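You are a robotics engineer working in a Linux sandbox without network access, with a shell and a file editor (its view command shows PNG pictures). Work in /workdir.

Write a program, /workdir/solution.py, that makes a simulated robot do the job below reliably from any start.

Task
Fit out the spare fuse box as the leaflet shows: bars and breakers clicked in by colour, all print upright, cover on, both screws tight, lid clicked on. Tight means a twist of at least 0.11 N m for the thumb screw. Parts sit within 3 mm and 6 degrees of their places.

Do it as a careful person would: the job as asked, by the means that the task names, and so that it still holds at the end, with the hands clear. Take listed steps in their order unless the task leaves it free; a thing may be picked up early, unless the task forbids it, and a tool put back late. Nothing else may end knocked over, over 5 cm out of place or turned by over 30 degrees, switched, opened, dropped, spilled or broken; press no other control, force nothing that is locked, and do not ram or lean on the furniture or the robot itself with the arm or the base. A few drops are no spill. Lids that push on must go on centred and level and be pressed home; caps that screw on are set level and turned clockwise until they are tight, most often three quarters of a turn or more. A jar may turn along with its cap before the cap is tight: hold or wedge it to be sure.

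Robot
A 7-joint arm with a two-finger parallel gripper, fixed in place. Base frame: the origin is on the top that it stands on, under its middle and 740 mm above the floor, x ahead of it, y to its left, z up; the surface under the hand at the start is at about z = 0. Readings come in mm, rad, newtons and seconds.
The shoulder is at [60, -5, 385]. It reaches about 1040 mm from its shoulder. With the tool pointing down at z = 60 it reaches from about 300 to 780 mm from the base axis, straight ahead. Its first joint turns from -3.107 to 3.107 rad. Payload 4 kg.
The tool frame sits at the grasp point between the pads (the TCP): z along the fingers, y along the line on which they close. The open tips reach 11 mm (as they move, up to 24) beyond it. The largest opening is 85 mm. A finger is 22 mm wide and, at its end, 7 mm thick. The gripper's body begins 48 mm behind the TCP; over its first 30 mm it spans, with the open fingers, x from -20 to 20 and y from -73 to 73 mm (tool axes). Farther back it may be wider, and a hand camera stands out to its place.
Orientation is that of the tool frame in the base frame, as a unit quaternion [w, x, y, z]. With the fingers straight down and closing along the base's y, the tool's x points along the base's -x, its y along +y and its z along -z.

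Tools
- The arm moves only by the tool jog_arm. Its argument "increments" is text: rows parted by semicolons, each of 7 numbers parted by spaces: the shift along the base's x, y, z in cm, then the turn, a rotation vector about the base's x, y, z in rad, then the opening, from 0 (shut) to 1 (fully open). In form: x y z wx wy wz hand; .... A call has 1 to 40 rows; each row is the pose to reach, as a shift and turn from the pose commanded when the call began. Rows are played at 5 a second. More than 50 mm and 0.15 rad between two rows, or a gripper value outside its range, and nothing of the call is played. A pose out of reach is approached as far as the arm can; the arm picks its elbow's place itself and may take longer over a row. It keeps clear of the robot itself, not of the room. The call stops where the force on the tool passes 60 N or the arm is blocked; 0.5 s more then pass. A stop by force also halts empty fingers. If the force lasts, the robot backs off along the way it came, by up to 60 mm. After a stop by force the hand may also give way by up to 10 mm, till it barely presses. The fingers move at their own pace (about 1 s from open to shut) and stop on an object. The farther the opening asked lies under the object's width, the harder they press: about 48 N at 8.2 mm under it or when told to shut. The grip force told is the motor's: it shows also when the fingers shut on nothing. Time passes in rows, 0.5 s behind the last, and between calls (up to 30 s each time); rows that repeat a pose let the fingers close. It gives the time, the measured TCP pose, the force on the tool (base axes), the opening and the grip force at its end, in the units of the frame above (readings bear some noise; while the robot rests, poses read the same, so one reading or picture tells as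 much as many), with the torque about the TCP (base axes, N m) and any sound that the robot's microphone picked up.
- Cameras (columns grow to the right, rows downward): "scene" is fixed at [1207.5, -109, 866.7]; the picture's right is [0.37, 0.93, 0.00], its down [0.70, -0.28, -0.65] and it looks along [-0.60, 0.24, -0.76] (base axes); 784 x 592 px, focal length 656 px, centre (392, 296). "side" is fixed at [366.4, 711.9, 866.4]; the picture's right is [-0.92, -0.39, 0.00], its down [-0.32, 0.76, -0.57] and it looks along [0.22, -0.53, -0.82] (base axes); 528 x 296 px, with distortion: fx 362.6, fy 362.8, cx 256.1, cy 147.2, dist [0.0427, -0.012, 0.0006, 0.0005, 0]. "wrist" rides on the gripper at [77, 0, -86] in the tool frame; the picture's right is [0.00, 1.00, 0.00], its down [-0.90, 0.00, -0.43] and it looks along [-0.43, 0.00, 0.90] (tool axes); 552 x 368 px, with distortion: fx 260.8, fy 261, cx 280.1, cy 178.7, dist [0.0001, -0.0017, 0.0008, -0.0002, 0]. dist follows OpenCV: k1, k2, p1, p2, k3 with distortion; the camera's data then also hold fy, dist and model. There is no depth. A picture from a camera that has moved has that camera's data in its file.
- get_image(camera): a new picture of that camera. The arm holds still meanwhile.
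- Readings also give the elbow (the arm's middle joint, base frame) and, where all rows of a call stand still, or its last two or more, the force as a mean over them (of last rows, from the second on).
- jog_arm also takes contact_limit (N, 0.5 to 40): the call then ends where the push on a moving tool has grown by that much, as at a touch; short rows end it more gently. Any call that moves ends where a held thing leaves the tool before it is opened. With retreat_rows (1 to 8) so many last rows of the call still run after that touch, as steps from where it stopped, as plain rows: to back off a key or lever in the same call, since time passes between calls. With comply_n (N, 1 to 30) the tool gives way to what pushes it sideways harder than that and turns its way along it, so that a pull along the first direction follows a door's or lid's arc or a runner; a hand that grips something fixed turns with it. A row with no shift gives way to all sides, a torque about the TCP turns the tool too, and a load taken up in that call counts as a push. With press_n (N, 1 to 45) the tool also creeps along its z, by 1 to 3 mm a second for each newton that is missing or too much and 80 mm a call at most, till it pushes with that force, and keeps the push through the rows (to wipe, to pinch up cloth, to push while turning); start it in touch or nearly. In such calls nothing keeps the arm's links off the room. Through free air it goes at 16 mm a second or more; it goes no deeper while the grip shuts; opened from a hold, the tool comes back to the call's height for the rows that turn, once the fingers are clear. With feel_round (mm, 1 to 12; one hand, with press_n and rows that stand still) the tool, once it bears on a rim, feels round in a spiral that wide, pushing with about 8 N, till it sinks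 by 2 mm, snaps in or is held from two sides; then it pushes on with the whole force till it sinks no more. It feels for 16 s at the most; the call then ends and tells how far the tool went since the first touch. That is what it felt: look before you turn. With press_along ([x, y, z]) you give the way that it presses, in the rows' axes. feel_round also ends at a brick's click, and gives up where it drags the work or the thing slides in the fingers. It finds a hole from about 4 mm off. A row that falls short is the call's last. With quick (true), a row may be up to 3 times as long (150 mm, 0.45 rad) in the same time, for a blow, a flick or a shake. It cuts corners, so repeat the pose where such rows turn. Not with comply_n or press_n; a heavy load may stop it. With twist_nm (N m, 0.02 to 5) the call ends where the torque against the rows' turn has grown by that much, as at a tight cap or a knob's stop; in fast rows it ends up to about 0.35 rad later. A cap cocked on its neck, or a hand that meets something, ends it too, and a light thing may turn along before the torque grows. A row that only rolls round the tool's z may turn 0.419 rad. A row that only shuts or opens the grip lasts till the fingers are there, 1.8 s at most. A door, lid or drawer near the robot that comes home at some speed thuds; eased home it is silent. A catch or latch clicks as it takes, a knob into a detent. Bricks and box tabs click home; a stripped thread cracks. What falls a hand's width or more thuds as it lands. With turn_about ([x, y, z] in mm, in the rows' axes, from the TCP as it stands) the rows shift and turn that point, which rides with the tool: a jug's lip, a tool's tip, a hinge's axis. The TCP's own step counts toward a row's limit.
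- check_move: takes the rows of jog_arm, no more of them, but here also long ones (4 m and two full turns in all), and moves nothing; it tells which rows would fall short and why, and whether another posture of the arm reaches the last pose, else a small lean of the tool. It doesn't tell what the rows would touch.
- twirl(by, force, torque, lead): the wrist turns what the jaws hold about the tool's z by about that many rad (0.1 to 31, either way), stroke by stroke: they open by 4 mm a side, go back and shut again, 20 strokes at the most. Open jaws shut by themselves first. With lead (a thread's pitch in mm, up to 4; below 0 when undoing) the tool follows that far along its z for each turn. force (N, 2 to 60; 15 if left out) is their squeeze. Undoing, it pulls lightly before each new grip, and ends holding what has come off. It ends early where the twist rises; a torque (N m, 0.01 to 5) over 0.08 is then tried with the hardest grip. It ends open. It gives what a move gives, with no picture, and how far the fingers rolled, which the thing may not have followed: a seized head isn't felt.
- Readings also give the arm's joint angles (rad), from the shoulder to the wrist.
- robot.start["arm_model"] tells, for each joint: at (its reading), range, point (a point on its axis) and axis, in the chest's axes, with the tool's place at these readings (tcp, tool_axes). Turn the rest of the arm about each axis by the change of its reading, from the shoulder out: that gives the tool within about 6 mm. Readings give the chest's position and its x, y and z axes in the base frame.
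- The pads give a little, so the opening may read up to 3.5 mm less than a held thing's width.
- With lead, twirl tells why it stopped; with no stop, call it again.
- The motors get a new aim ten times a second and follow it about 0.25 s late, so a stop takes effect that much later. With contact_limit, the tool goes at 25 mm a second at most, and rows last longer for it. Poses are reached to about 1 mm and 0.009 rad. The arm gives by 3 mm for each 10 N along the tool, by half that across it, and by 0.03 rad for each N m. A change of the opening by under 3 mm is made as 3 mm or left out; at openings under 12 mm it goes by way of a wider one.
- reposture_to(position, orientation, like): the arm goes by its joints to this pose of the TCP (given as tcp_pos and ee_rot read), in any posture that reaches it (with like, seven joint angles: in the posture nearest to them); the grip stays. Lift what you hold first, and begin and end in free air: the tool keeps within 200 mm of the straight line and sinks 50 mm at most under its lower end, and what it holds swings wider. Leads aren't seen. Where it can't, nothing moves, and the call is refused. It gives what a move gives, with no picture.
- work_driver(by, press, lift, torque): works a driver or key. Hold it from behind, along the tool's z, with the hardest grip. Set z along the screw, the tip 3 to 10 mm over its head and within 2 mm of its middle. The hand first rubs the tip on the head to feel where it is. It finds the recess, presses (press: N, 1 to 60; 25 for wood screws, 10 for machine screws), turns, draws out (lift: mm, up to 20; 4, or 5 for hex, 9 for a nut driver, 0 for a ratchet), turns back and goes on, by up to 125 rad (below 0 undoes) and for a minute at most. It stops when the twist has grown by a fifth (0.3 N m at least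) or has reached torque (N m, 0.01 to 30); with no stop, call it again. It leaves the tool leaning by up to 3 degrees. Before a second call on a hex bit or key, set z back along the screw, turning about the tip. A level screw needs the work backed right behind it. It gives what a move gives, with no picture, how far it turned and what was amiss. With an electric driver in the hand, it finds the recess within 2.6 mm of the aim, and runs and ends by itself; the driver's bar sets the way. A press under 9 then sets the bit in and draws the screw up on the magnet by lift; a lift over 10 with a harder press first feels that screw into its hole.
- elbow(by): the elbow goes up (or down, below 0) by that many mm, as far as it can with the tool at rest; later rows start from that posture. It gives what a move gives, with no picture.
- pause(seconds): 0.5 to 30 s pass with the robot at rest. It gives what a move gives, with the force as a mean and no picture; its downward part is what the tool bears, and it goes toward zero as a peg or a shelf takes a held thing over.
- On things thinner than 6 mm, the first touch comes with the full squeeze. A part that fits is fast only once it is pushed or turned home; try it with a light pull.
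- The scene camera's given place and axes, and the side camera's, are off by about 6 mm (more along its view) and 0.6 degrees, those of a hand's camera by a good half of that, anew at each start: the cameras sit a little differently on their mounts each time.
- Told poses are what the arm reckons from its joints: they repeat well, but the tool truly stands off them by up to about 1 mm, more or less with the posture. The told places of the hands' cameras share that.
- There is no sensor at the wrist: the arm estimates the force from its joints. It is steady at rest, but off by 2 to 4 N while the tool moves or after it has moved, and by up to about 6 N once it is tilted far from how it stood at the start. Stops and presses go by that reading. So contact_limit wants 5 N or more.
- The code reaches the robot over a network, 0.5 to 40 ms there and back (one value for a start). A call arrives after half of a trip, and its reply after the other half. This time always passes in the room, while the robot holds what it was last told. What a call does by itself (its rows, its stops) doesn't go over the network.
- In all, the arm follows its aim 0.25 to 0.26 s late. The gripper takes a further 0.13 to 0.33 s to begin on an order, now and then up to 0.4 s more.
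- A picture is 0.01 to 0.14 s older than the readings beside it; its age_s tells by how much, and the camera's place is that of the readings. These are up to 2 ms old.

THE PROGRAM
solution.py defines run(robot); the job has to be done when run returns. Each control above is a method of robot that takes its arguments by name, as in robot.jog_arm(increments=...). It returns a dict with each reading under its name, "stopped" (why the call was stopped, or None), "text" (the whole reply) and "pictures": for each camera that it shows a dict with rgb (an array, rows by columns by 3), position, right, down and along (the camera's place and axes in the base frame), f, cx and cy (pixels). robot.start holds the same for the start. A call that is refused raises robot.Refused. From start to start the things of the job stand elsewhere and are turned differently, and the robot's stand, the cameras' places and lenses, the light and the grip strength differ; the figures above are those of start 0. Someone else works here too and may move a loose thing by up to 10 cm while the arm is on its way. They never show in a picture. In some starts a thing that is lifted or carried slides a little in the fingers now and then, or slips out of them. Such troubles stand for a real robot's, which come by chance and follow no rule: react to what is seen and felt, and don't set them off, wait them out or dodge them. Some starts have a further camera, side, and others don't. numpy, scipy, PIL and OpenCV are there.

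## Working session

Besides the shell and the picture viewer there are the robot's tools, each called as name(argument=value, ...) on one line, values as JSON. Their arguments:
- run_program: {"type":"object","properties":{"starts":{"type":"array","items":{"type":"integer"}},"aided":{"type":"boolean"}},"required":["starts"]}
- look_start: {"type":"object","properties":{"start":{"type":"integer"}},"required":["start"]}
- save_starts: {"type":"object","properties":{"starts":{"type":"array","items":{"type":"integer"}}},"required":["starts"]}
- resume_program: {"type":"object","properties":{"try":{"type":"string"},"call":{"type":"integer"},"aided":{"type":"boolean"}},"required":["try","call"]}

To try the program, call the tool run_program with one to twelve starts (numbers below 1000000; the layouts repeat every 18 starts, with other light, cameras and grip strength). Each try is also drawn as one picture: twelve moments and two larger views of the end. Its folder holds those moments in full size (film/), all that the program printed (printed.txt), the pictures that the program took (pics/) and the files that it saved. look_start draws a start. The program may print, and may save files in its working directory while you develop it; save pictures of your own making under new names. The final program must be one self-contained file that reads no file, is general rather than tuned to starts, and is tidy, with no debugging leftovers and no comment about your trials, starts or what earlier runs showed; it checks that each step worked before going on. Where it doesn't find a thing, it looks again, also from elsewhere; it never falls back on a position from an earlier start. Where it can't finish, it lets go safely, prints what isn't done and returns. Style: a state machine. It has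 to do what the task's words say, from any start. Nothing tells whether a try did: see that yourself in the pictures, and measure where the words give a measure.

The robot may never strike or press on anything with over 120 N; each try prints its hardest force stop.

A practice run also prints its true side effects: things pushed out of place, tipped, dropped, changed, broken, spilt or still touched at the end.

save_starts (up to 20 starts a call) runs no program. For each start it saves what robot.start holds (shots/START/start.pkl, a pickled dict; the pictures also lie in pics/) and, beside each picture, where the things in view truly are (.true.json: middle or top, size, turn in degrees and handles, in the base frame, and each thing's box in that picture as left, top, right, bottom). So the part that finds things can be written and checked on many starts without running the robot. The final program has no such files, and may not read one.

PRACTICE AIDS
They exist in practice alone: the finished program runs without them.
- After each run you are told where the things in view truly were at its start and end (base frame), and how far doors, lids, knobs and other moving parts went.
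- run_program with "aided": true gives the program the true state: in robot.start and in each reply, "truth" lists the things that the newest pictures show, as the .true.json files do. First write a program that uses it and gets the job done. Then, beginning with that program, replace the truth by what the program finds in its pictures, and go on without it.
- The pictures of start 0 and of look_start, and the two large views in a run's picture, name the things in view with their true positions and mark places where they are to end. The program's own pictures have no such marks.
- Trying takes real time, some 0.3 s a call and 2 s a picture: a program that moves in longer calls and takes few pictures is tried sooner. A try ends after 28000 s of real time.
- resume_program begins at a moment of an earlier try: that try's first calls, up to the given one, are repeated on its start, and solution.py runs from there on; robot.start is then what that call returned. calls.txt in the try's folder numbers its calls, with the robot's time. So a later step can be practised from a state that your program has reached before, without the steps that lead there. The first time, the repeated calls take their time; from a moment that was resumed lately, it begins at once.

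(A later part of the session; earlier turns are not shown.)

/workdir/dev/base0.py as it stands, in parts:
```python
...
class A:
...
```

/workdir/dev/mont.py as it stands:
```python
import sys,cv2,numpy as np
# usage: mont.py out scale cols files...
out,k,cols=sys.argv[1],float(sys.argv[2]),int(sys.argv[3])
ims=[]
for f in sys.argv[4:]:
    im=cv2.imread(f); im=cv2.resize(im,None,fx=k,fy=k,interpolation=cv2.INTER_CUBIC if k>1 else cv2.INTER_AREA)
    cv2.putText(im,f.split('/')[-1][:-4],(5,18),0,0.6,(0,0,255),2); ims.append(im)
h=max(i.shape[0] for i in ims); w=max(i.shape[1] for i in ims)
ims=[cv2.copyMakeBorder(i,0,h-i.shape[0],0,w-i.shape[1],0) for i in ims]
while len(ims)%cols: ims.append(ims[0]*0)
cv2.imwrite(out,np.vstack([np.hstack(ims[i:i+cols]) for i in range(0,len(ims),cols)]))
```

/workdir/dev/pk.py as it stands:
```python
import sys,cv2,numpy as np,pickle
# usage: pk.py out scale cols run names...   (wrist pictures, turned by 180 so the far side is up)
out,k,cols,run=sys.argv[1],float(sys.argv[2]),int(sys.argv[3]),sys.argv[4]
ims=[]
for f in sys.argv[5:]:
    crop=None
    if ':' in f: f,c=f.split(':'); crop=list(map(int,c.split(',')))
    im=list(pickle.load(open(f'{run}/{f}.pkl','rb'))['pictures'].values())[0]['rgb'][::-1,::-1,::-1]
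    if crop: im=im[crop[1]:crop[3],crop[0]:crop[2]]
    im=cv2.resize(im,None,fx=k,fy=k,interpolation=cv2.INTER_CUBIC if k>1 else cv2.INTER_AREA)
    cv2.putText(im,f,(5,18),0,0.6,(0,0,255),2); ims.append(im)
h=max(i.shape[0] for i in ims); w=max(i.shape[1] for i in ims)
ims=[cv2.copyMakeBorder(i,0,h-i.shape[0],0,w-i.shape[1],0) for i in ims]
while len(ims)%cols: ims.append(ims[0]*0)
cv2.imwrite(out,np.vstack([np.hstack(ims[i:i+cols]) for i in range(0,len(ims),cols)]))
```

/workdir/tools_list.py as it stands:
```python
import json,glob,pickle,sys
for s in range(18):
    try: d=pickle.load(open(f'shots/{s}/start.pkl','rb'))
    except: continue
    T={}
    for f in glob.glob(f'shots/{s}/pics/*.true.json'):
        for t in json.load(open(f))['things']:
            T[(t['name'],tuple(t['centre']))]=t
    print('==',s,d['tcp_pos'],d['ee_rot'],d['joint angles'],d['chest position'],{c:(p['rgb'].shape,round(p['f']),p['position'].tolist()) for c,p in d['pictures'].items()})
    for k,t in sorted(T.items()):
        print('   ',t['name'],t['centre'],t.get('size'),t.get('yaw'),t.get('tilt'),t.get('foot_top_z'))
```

View /workdir/v/a.png

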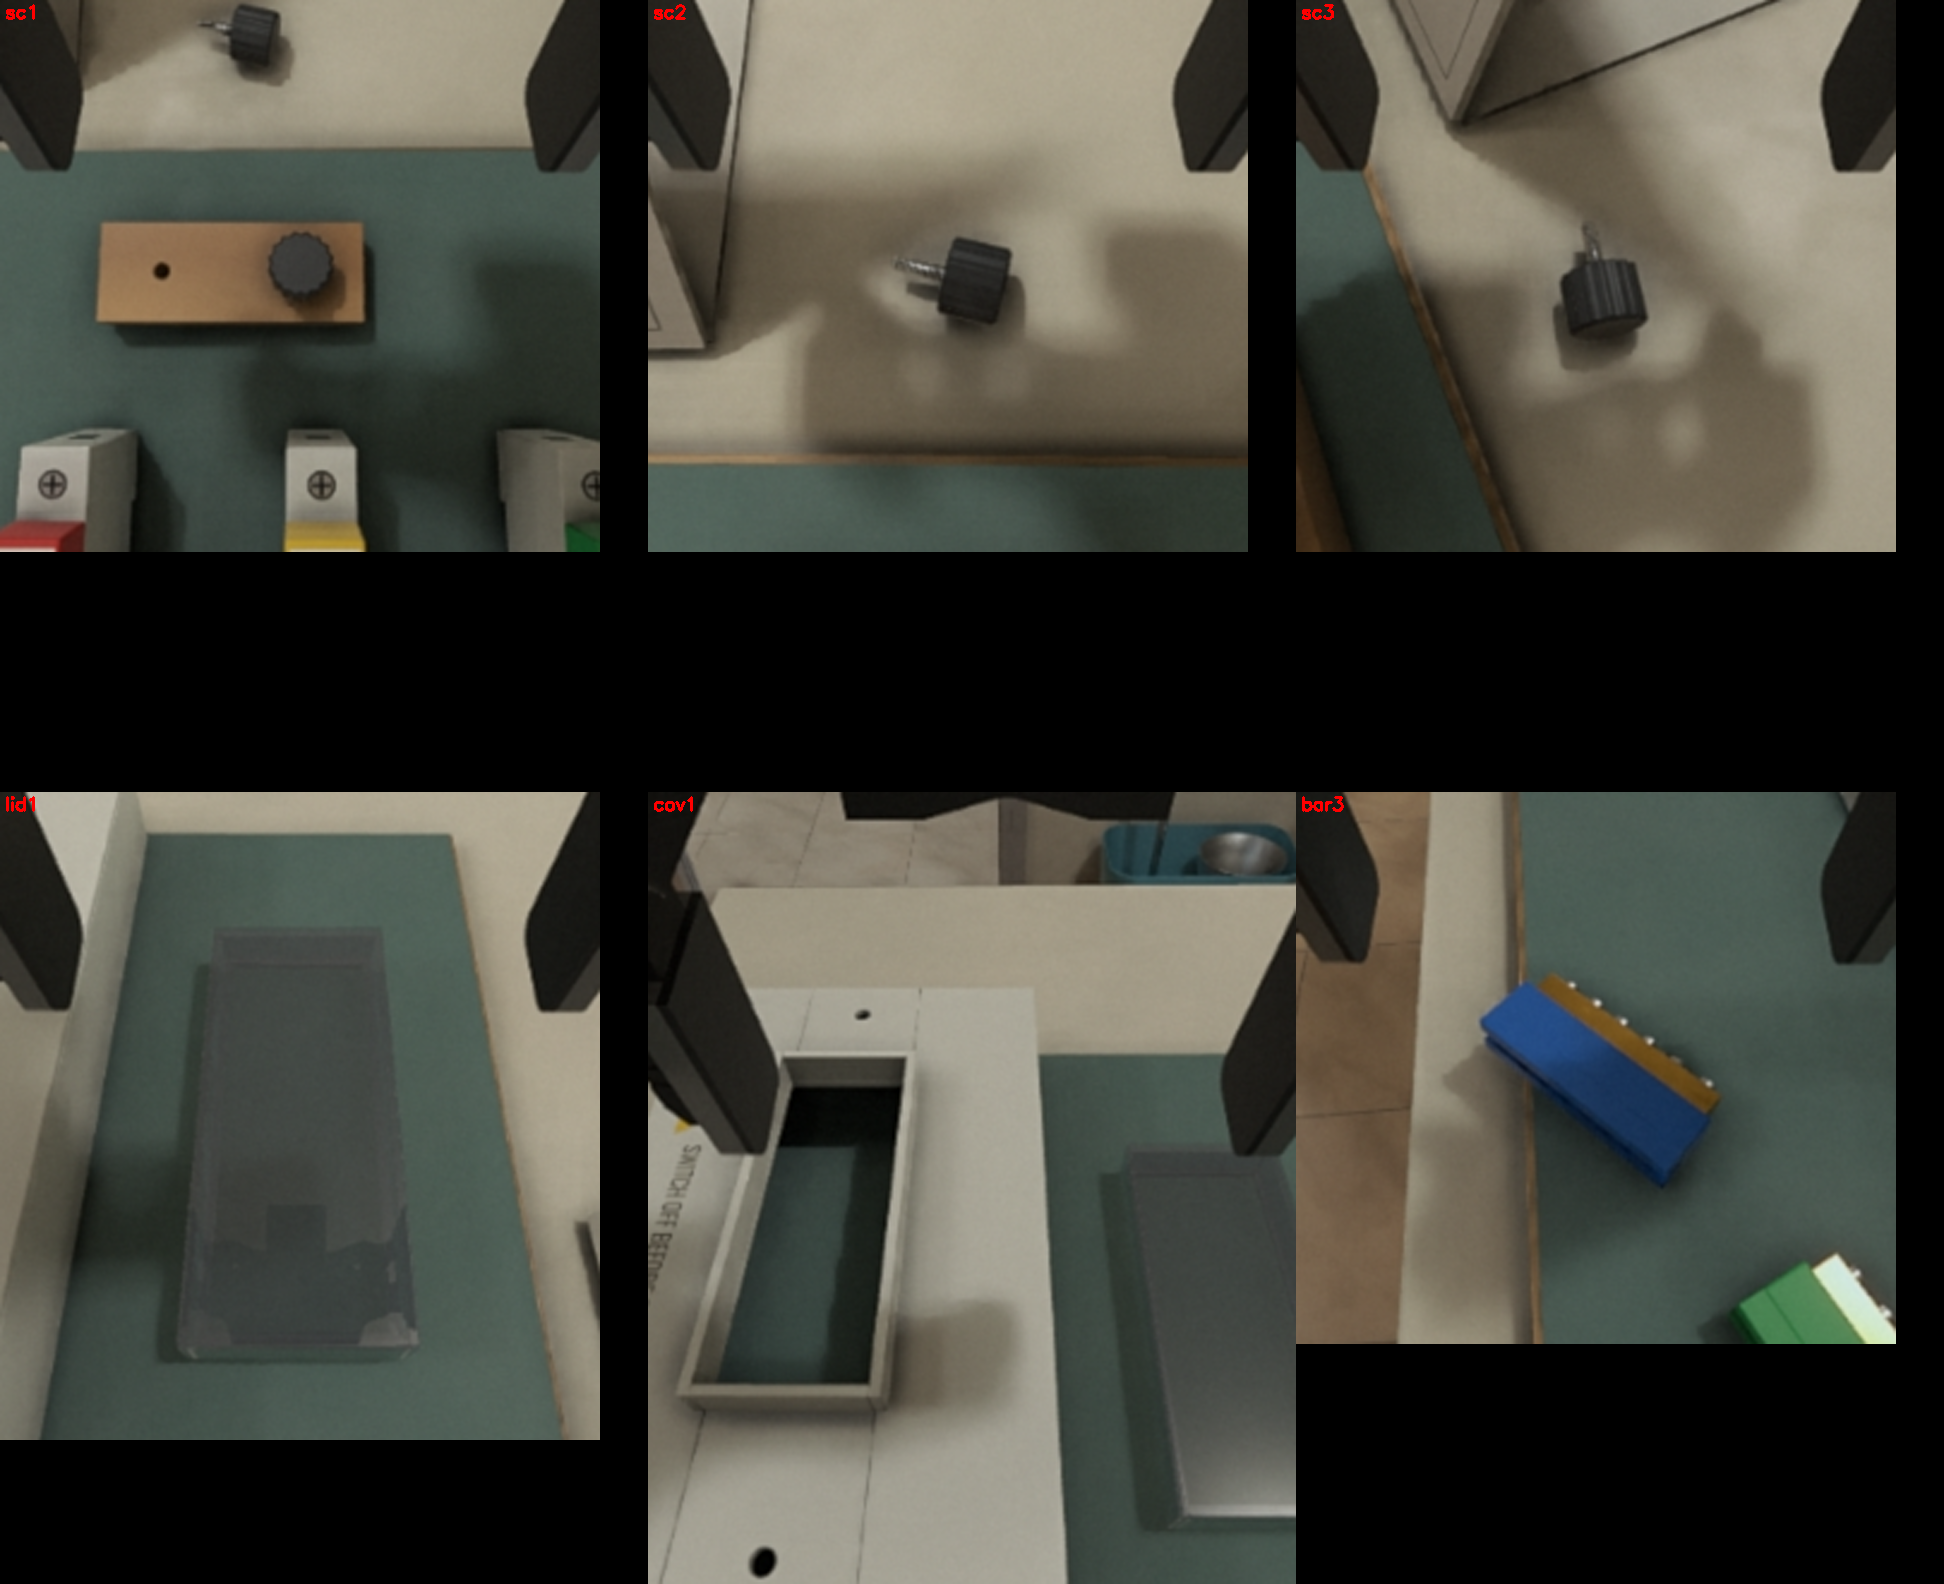

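```bash
cd /workdir
cat > dev/ba.py <<'E'
import numpy as np,cv2,pickle,glob,sys
from scipy.spatial.transform import Rotation as Rot
from scipy.optimize import least_squares
run=sys.argv[1]
V=[]
for f in sorted(glob.glob(run+'/*.pkl')):
    p=pickle.load(open(f,'rb'))['pictures']['wrist']
    g=cv2.resize(cv2.cvtColor(p['rgb'],cv2.COLOR_RGB2GRAY),None,fx=2,fy=2,interpolation=cv2.INTER_CUBIC)
    k,d=cv2.SIFT_create(contrastThreshold=0.02,enable_precise_upscale=True).detectAndCompute(g,None)
    uv=(np.array([x.pt for x in k])+.5)/2-.5
    K=np.array([[p['f'],0,p['cx']],[0,p['fy'],p['cy']],[0,0,1]])
    xy=cv2.undistortPoints(uv[:,None],K,p['dist'])[:,0]
    V.append(dict(n=f,R=np.array([p['right'],p['down'],p['along']]).T,c=p['position'],xy=xy,d=d,uv=uv))
M=[]
bf=cv2.BFMatcher()
def epi(Ra,ca,Rb,cb,a,b):
    da=np.einsum('...ij,...j->...i',Ra,np.c_[a,np.ones(len(a))]); db=np.einsum('...ij,...j->...i',Rb,np.c_[b,np.ones(len(b))])
    t=cb-ca; n1=np.cross(t,da); n2=np.cross(t,db)
    return (n1*db).sum(-1)/np.sqrt((n1**2).sum(-1)+(n2**2).sum(-1))*261
for i in range(len(V)):
    for j in range(i):
        a,b=V[i],V[j]
        if np.linalg.norm(a['c']-b['c'])<40: continue
        m=[x for x,y in bf.knnMatch(a['d'],b['d'],k=2) if x.distance<0.6*y.distance]
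        if len(m)<8: continue
        ia=[x.queryIdx for x in m]; ib=[x.trainIdx for x in m]
        e=epi(a['R'],a['c'],b['R'],b['c'],a['xy'][ia],b['xy'][ib])
        ok=(abs(e)<8)&(np.linalg.norm(a['uv'][ia]-b['uv'][ib],axis=1)>3)
        if ok.sum()>=8:
            for x,y in zip(np.array(ia)[ok],np.array(ib)[ok]): M.append((i,j,*a['xy'][x],*b['xy'][y]))
M=np.array(M); I=M[:,0].astype(int); J=M[:,1].astype(int); print(len(M),len(set(zip(I,J))))
Rs=np.array([v['R'] for v in V]); cs=np.array([v['c'] for v in V])
def res(x):
    R=Rs@Rot.from_rotvec(x[3:6]/200).as_matrix(); c=cs+Rs@x[:3]
    s=1+x[6]/1000
    return epi(R[I],c[I],R[J],c[J],M[:,2:4]*s,M[:,4:6]*s)
for free in (6,7):
    f=lambda x:res(np.r_[x,np.zeros(7-free)])
    r=least_squares(f,np.zeros(free),loss='cauchy',f_scale=.3); print(np.round(r.x,2),np.median(abs(r.fun)),np.median(abs(f(0*r.x))))
E
python3 dev/ba.py runs/004_start5
```

```text
3425 54
[ 1.32  3.58  2.62  0.03  1.64 -0.63] 0.18091438056331344 0.6976314878545
[ 1.34  3.59  2.93  0.06  1.63 -0.63  1.5 ] 0.1795672112307043 0.6976314878545
```

```bash
cd /workdir; cat > dev/tri.py <<'E'
import numpy as np,cv2,pickle
from scipy.spatial.transform import Rotation as Rot
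CAL=np.array([1.32,3.58,2.62,0.03/200,1.64/200,-0.63/200])
def load(n):
    run='runs/003_start5' if n.startswith('box_') else 'runs/004_start5'
    p=pickle.load(open(f'{run}/{n}.pkl','rb'))['pictures']['wrist']
    R=np.array([p['right'],p['down'],p['along']]).T
    return dict(p=p,c=p['position']+R@CAL[:3],R=R@Rot.from_rotvec(CAL[3:]).as_matrix())
def ray(n,u,v):
    V=load(n); p=V['p']; d=V['R']@np.array([(u-p['cx'])/p['f'],(v-p['cy'])/p['fy'],1]); return V['c'],d/np.linalg.norm(d)
def shown(n,x,y,k,x0=0,y0=0,rot=True):
    u=(x+.5)/k-.5+x0; v=(y+.5)/k-.5+y0
    if rot: u,v=551-u,367-v
    return ray(n,u,v)
def tri(o,yaw,*rays):
    A=sum(np.eye(3)-np.outer(d,d) for c,d in rays); b=sum((np.eye(3)-np.outer(d,d))@c for c,d in rays)
    P=np.linalg.solve(A,b); e=max(np.linalg.norm(np.cross(P-c,d)) for c,d in rays)
    return np.round(Rot.from_euler('z',yaw,degrees=True).inv().apply(P-o),1),round(e,1)
if __name__=='__main__':
    T=lambda x,y:shown('box_top',x,y,3,rot=False); B1=lambda x,y:shown('box1',x,y,1.8); B3=lambda x,y:shown('box3',x-994,y,1.8)
    o=[615,21,10]
    for n,r in dict(pilL=(T(372,528),B1(183,277),B3(1490,121)),pilR=(T(1295,531),B1(816,283),B3(1489,592)),
        railc=(T(590,587),B1(322,384),B3(1456,239)),railc2=(T(1081,588),B1(672,386),B3(1442,501)),slot3=(T(835,525),B1(497,345),B3(1488,345)),slot5=(T(1011,526),B1(618,346),B3(1488,449)),
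        lab10=(T(835,702),B1(497,477),B3(1377,352)),lab32=(T(1017,702),B1(644,479),B3(1359,465)),lab32c=(T(1043,731),B3(1334,484)),lab32d=(T(991,674),B1(617,454)),
        N=(T(548,316),B3(1585,231)),PE=(T(1123,318),B3(1655,547)),PE2=(T(1123,358),B1(672,264),B3(1625,547)),
        hold=(T(1083,346),B1(645,238),B3(1617,490)),hold2=(T(880,305),B1(523,225),B3(1627,361)),rib=(T(1057,323),B1(629,228),B3(1639,464)),rib2=(T(910,322),B1(541,227),B3(1623,372)),
        stop=(T(583,483),B1(330,306),B3(1510,224)),stop2=(T(1086,570),B1(675,358),B3(1455,484)),
        rim=(T(378,254),B3(1611,157)),rim2=(B1(118,513),B3(1367,157)),flange=(T(1272,241),),floor=(T(437,296),B3(1603,192))).items():
        if len(r)>1: print(n,*tri(o,135,*r))
    M=lambda n,c,x,y:shown(n,x-650*c,y%598,2.6,150,80)
    o=[562,258,10]
    for n,r in dict(nose=(M('main1',0,431,317),M('main2',1,1092,245),M('main4',2,1709,201)),nose2=(M('main1',0,223,316),M('main2',1,966,347),M('main4',2,1710,401)),
        sh=(M('main1',0,499,360),M('main2',1,1130,254),M('main4',2,1701,139)),sh2=(M('main1',0,156,359),M('main2',1,909,445),M('main4',2,1702,462)),
        tog=(M('main1',0,257,281),M('main2',1,986,297),M('main4',2,1705,371)),tog2=(M('main1',0,297,182),M('main2',1,900,209),M('main4',2,1557,335)),
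        foot=(M('main1',0,190,453),M('main2',1,915,530)),notch=(M('main1',0,262,447),M('main2',1,977,466)),
        scr=(M('main1',0,197,328),M('main2',1,906,398),M('main4',2,1666,425)),lab=(M('main1',0,333,312),M('main2',1,1045,291),M('main4',2,1705,294))).items():
        print(n,*tri(o,135,*r))
E
python3 dev/tri.py
```

```text
pilL [-104.1   -1.5   60. ] 0.6
pilR [106.   -1.5  59.1] 0.8
railc [-69.  -19.2  13.8] 0.5
railc2 [ 70.9 -18.9  14.2] 1.2
slot3 [ 1.  -1.5 14.7] 0.3
slot5 [50.9 -1.5 15.2] 0.5
lab10 [  1.  -53.7   8.3] 0.6
lab32 [ 55.2 -53.7   7.9] 0.7
lab32c [ 62.9 -62.2   8.1] 0.7
lab32d [ 46.3 -45.3  10.5] 0.5
N [-82.6  56.1   7.8] 2.5
PE [84.9 59.   8.6] 0.4
PE2 [84.9 48.   7.7] 0.8
hold [68.  46.7 24.5] 2.5
hold2 [13.1 58.6 21.5] 0.6
rib [60.4 53.2 26. ] 0.4
rib2 [21.  53.9 25.3] 0.6
stop [-67.    9.8  26.1] 0.2
stop2 [ 68.5 -13.1  26.8] 0.7
rim [-118.2   68.7   30.8] 0.2
rim2 [-117.8  -71.2   30.5] 0.1
floor [-113.2   65.5   10.4] 1.9
nose [17.5 21.  65.9] 0.8
nose2 [ 18.4 -22.7  68.6] 0.7
sh [17.9 38.8 49.7] 0.4
sh2 [ 18.8 -40.1  51.8] 0.7
tog [ 16.3 -15.2  76.8] 0.6
tog2 [-15.7  -8.5  74.6] 0.7
foot [ 17.1 -40.2  -0.1] 0.2
notch [ 18.9 -18.5   8.4] 0.5
scr [  9.5 -32.   50.5] 0.2
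lab [17.8  0.7 67.4] 1.4
```

```bash
cd /workdir; cat > dev/col.py <<'E'
import numpy as np,cv2,pickle,glob
def matcol(rgb):
    f=cv2.GaussianBlur(rgb.astype(np.float32),(0,0),1.5); l=np.log(f+4)
    a=l[...,1]-l[...,0]; b=l[...,2]-l[...,1]
    m=(a>0.06)&(a<0.45)&(b>-0.3)&(b<0.12)&(f[...,1]>35)
    return (np.percentile(f[m],[25,50,75],axis=0).round().astype(int).tolist() if m.sum()>50 else None),round(m.mean(),2)
for f in sorted(glob.glob('runs/004_start5/*.pkl'))[:14]:
    print(f,*matcol(pickle.load(open(f,'rb'))['pictures']['wrist']['rgb']))
for s in range(18):
    if s==2: continue
    P=pickle.load(open(f'shots/{s}/start.pkl','rb'))['pictures']
    print(s,*matcol(P['wrist']['rgb']),*matcol(P['scene']['rgb']),P['wrist']['cx'],P['wrist']['cy'],P['wrist']['f'],P['wrist']['dist'][:2])
E
python3 dev/col.py; python3 -c "
import cv2,numpy as np,pickle
ims=[]
for s,(x,y) in {4:(620,60),9:(400,60),8:(330,0),5:(390,0),15:(330,0),14:(270,0)}.items():
    im=pickle.load(open(f'shots/{s}/start.pkl','rb'))['pictures']['scene']['rgb'][:,:,::-1]
    if s in (4,9,15,14):
        c=im[y:y+340,x:x+164 if s==4 else x+200]; c=(255*(c/255.)**0.6).astype(np.uint8); ims.append(cv2.resize(c,None,fx=2,fy=2,interpolation=cv2.INTER_CUBIC))
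cv2.imwrite('v/a.png',np.hstack(ims))
"
```

```text
runs/004_start5/bar1.pkl [[56, 68, 61], [66, 79, 72], [70, 85, 77]] 0.46
runs/004_start5/bar2.pkl [[58, 70, 63], [69, 83, 76], [75, 91, 83]] 0.32
runs/004_start5/bar3.pkl [[63, 75, 69], [69, 83, 75], [73, 89, 81]] 0.24
runs/004_start5/box1.pkl [[55, 65, 59], [68, 81, 74], [74, 89, 81]] 0.3
runs/004_start5/box2.pkl [[54, 64, 58], [70, 83, 76], [77, 92, 84]] 0.35
runs/004_start5/box3.pkl [[56, 66, 58], [74, 90, 82], [80, 96, 87]] 0.21
runs/004_start5/box4.pkl [[68, 82, 75], [73, 89, 81], [80, 96, 87]] 0.3
runs/004_start5/br1.pkl [[43, 50, 44], [58, 70, 63], [65, 78, 71]] 0.19
runs/004_start5/br2.pkl [[42, 49, 43], [60, 72, 65], [67, 79, 72]] 0.16
runs/004_start5/br3.pkl [[53, 63, 56], [65, 77, 70], [68, 82, 74]] 0.14
runs/004_start5/br4.pkl [[57, 68, 61], [62, 74, 67], [65, 78, 71]] 0.2
runs/004_start5/cov1.pkl [[56, 67, 62], [64, 75, 68], [72, 87, 79]] 0.19
runs/004_start5/leaf0.pkl [[73, 86, 79], [77, 93, 84], [84, 99, 90]] 0.09
runs/004_start5/leaf1.pkl [[59, 65, 53], [63, 73, 58], [69, 77, 68]] 0.0
0 [[41, 53, 48], [48, 62, 59], [69, 74, 65]] 0.04 [[49, 58, 51], [66, 76, 69], [77, 91, 82]] 0.08 280.1 178.7 260.8 [ 0.0001 -0.0017]
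1 [[49, 64, 62], [63, 74, 70], [69, 82, 77]] 0.11 [[51, 60, 53], [67, 80, 72], [75, 89, 81]] 0.08 280.1 178.7 260.8 [ 0.0001 -0.0017]
3 [[98, 111, 102], [108, 122, 112], [118, 133, 122]] 0.23 [[79, 90, 82], [90, 104, 94], [96, 110, 100]] 0.07 280.1 178.7 260.8 [ 0.0001 -0.0017]
4 [[70, 84, 78], [79, 95, 89], [83, 100, 94]] 0.13 [[51, 63, 60], [65, 77, 71], [72, 85, 78]] 0.11 280.1 178.7 260.8 [ 0.0001 -0.0017]
5 [[63, 76, 69], [72, 85, 78], [80, 96, 87]] 0.15 [[50, 63, 57], [65, 79, 73], [77, 92, 85]] 0.1 280.1 178.7 260.8 [ 0.0001 -0.0017]
6 [[73, 87, 78], [80, 95, 85], [86, 103, 92]] 0.19 [[68, 79, 69], [74, 87, 76], [79, 93, 81]] 0.08 280.1 178.7 260.8 [ 0.0001 -0.0017]
7 [[55, 70, 69], [61, 79, 77], [68, 87, 84]] 0.23 [[60, 73, 68], [73, 89, 84], [77, 96, 90]] 0.1 280.1 178.7 260.8 [ 0.0001 -0.0017]
8 [[78, 90, 82], [85, 100, 90], [93, 110, 99]] 0.17 [[62, 80, 75], [82, 99, 90], [91, 111, 101]] 0.12 280.1 178.7 260.8 [ 0.0001 -0.0017]
9 [[87, 105, 99], [102, 124, 116], [112, 137, 128]] 0.25 [[74, 90, 88], [91, 116, 112], [168, 182, 180]] 0.14 280.1 178.7 260.8 [ 0.0001 -0.0017]
10 [[57, 71, 65], [65, 78, 74], [71, 87, 81]] 0.14 [[61, 73, 63], [72, 84, 74], [81, 95, 86]] 0.1 280.1 178.7 260.8 [ 0.0001 -0.0017]
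11 [[61, 72, 66], [70, 83, 76], [75, 89, 82]] 0.19 [[61, 74, 70], [73, 88, 82], [78, 95, 88]] 0.1 280.1 178.7 260.8 [ 0.0001 -0.0017]
12 [[72, 86, 86], [82, 96, 96], [92, 111, 109]] 0.18 [[65, 80, 79], [79, 97, 95], [85, 105, 104]] 0.11 280.1 178.7 260.8 [ 0.0001 -0.0017]
13 [[68, 80, 73], [81, 97, 88], [93, 112, 101]] 0.21 [[68, 77, 66], [96, 112, 99], [106, 123, 108]] 0.07 280.1 178.7 260.8 [ 0.0001 -0.0017]
14 [[61, 73, 71], [68, 82, 79], [74, 90, 86]] 0.22 [[58, 69, 68], [68, 83, 80], [76, 93, 89]] 0.09 280.1 178.7 260.8 [ 0.0001 -0.0017]
15 [[90, 107, 98], [103, 123, 112], [114, 137, 125]] 0.24 [[67, 79, 77], [78, 95, 91], [86, 105, 100]] 0.09 280.1 178.7 260.8 [ 0.0001 -0.0017]
16 [[61, 72, 65], [68, 81, 73], [75, 90, 81]] 0.21 [[58, 64, 55], [75, 85, 75], [85, 96, 84]] 0.06 280.1 178.7 260.8 [ 0.0001 -0.0017]
17 [[72, 84, 79], [82, 97, 90], [88, 105, 97]] 0.17 [[66, 77, 69], [80, 94, 84], [86, 100, 89]] 0.07 280.1 178.7 260.8 [ 0.0001 -0.0017]
```

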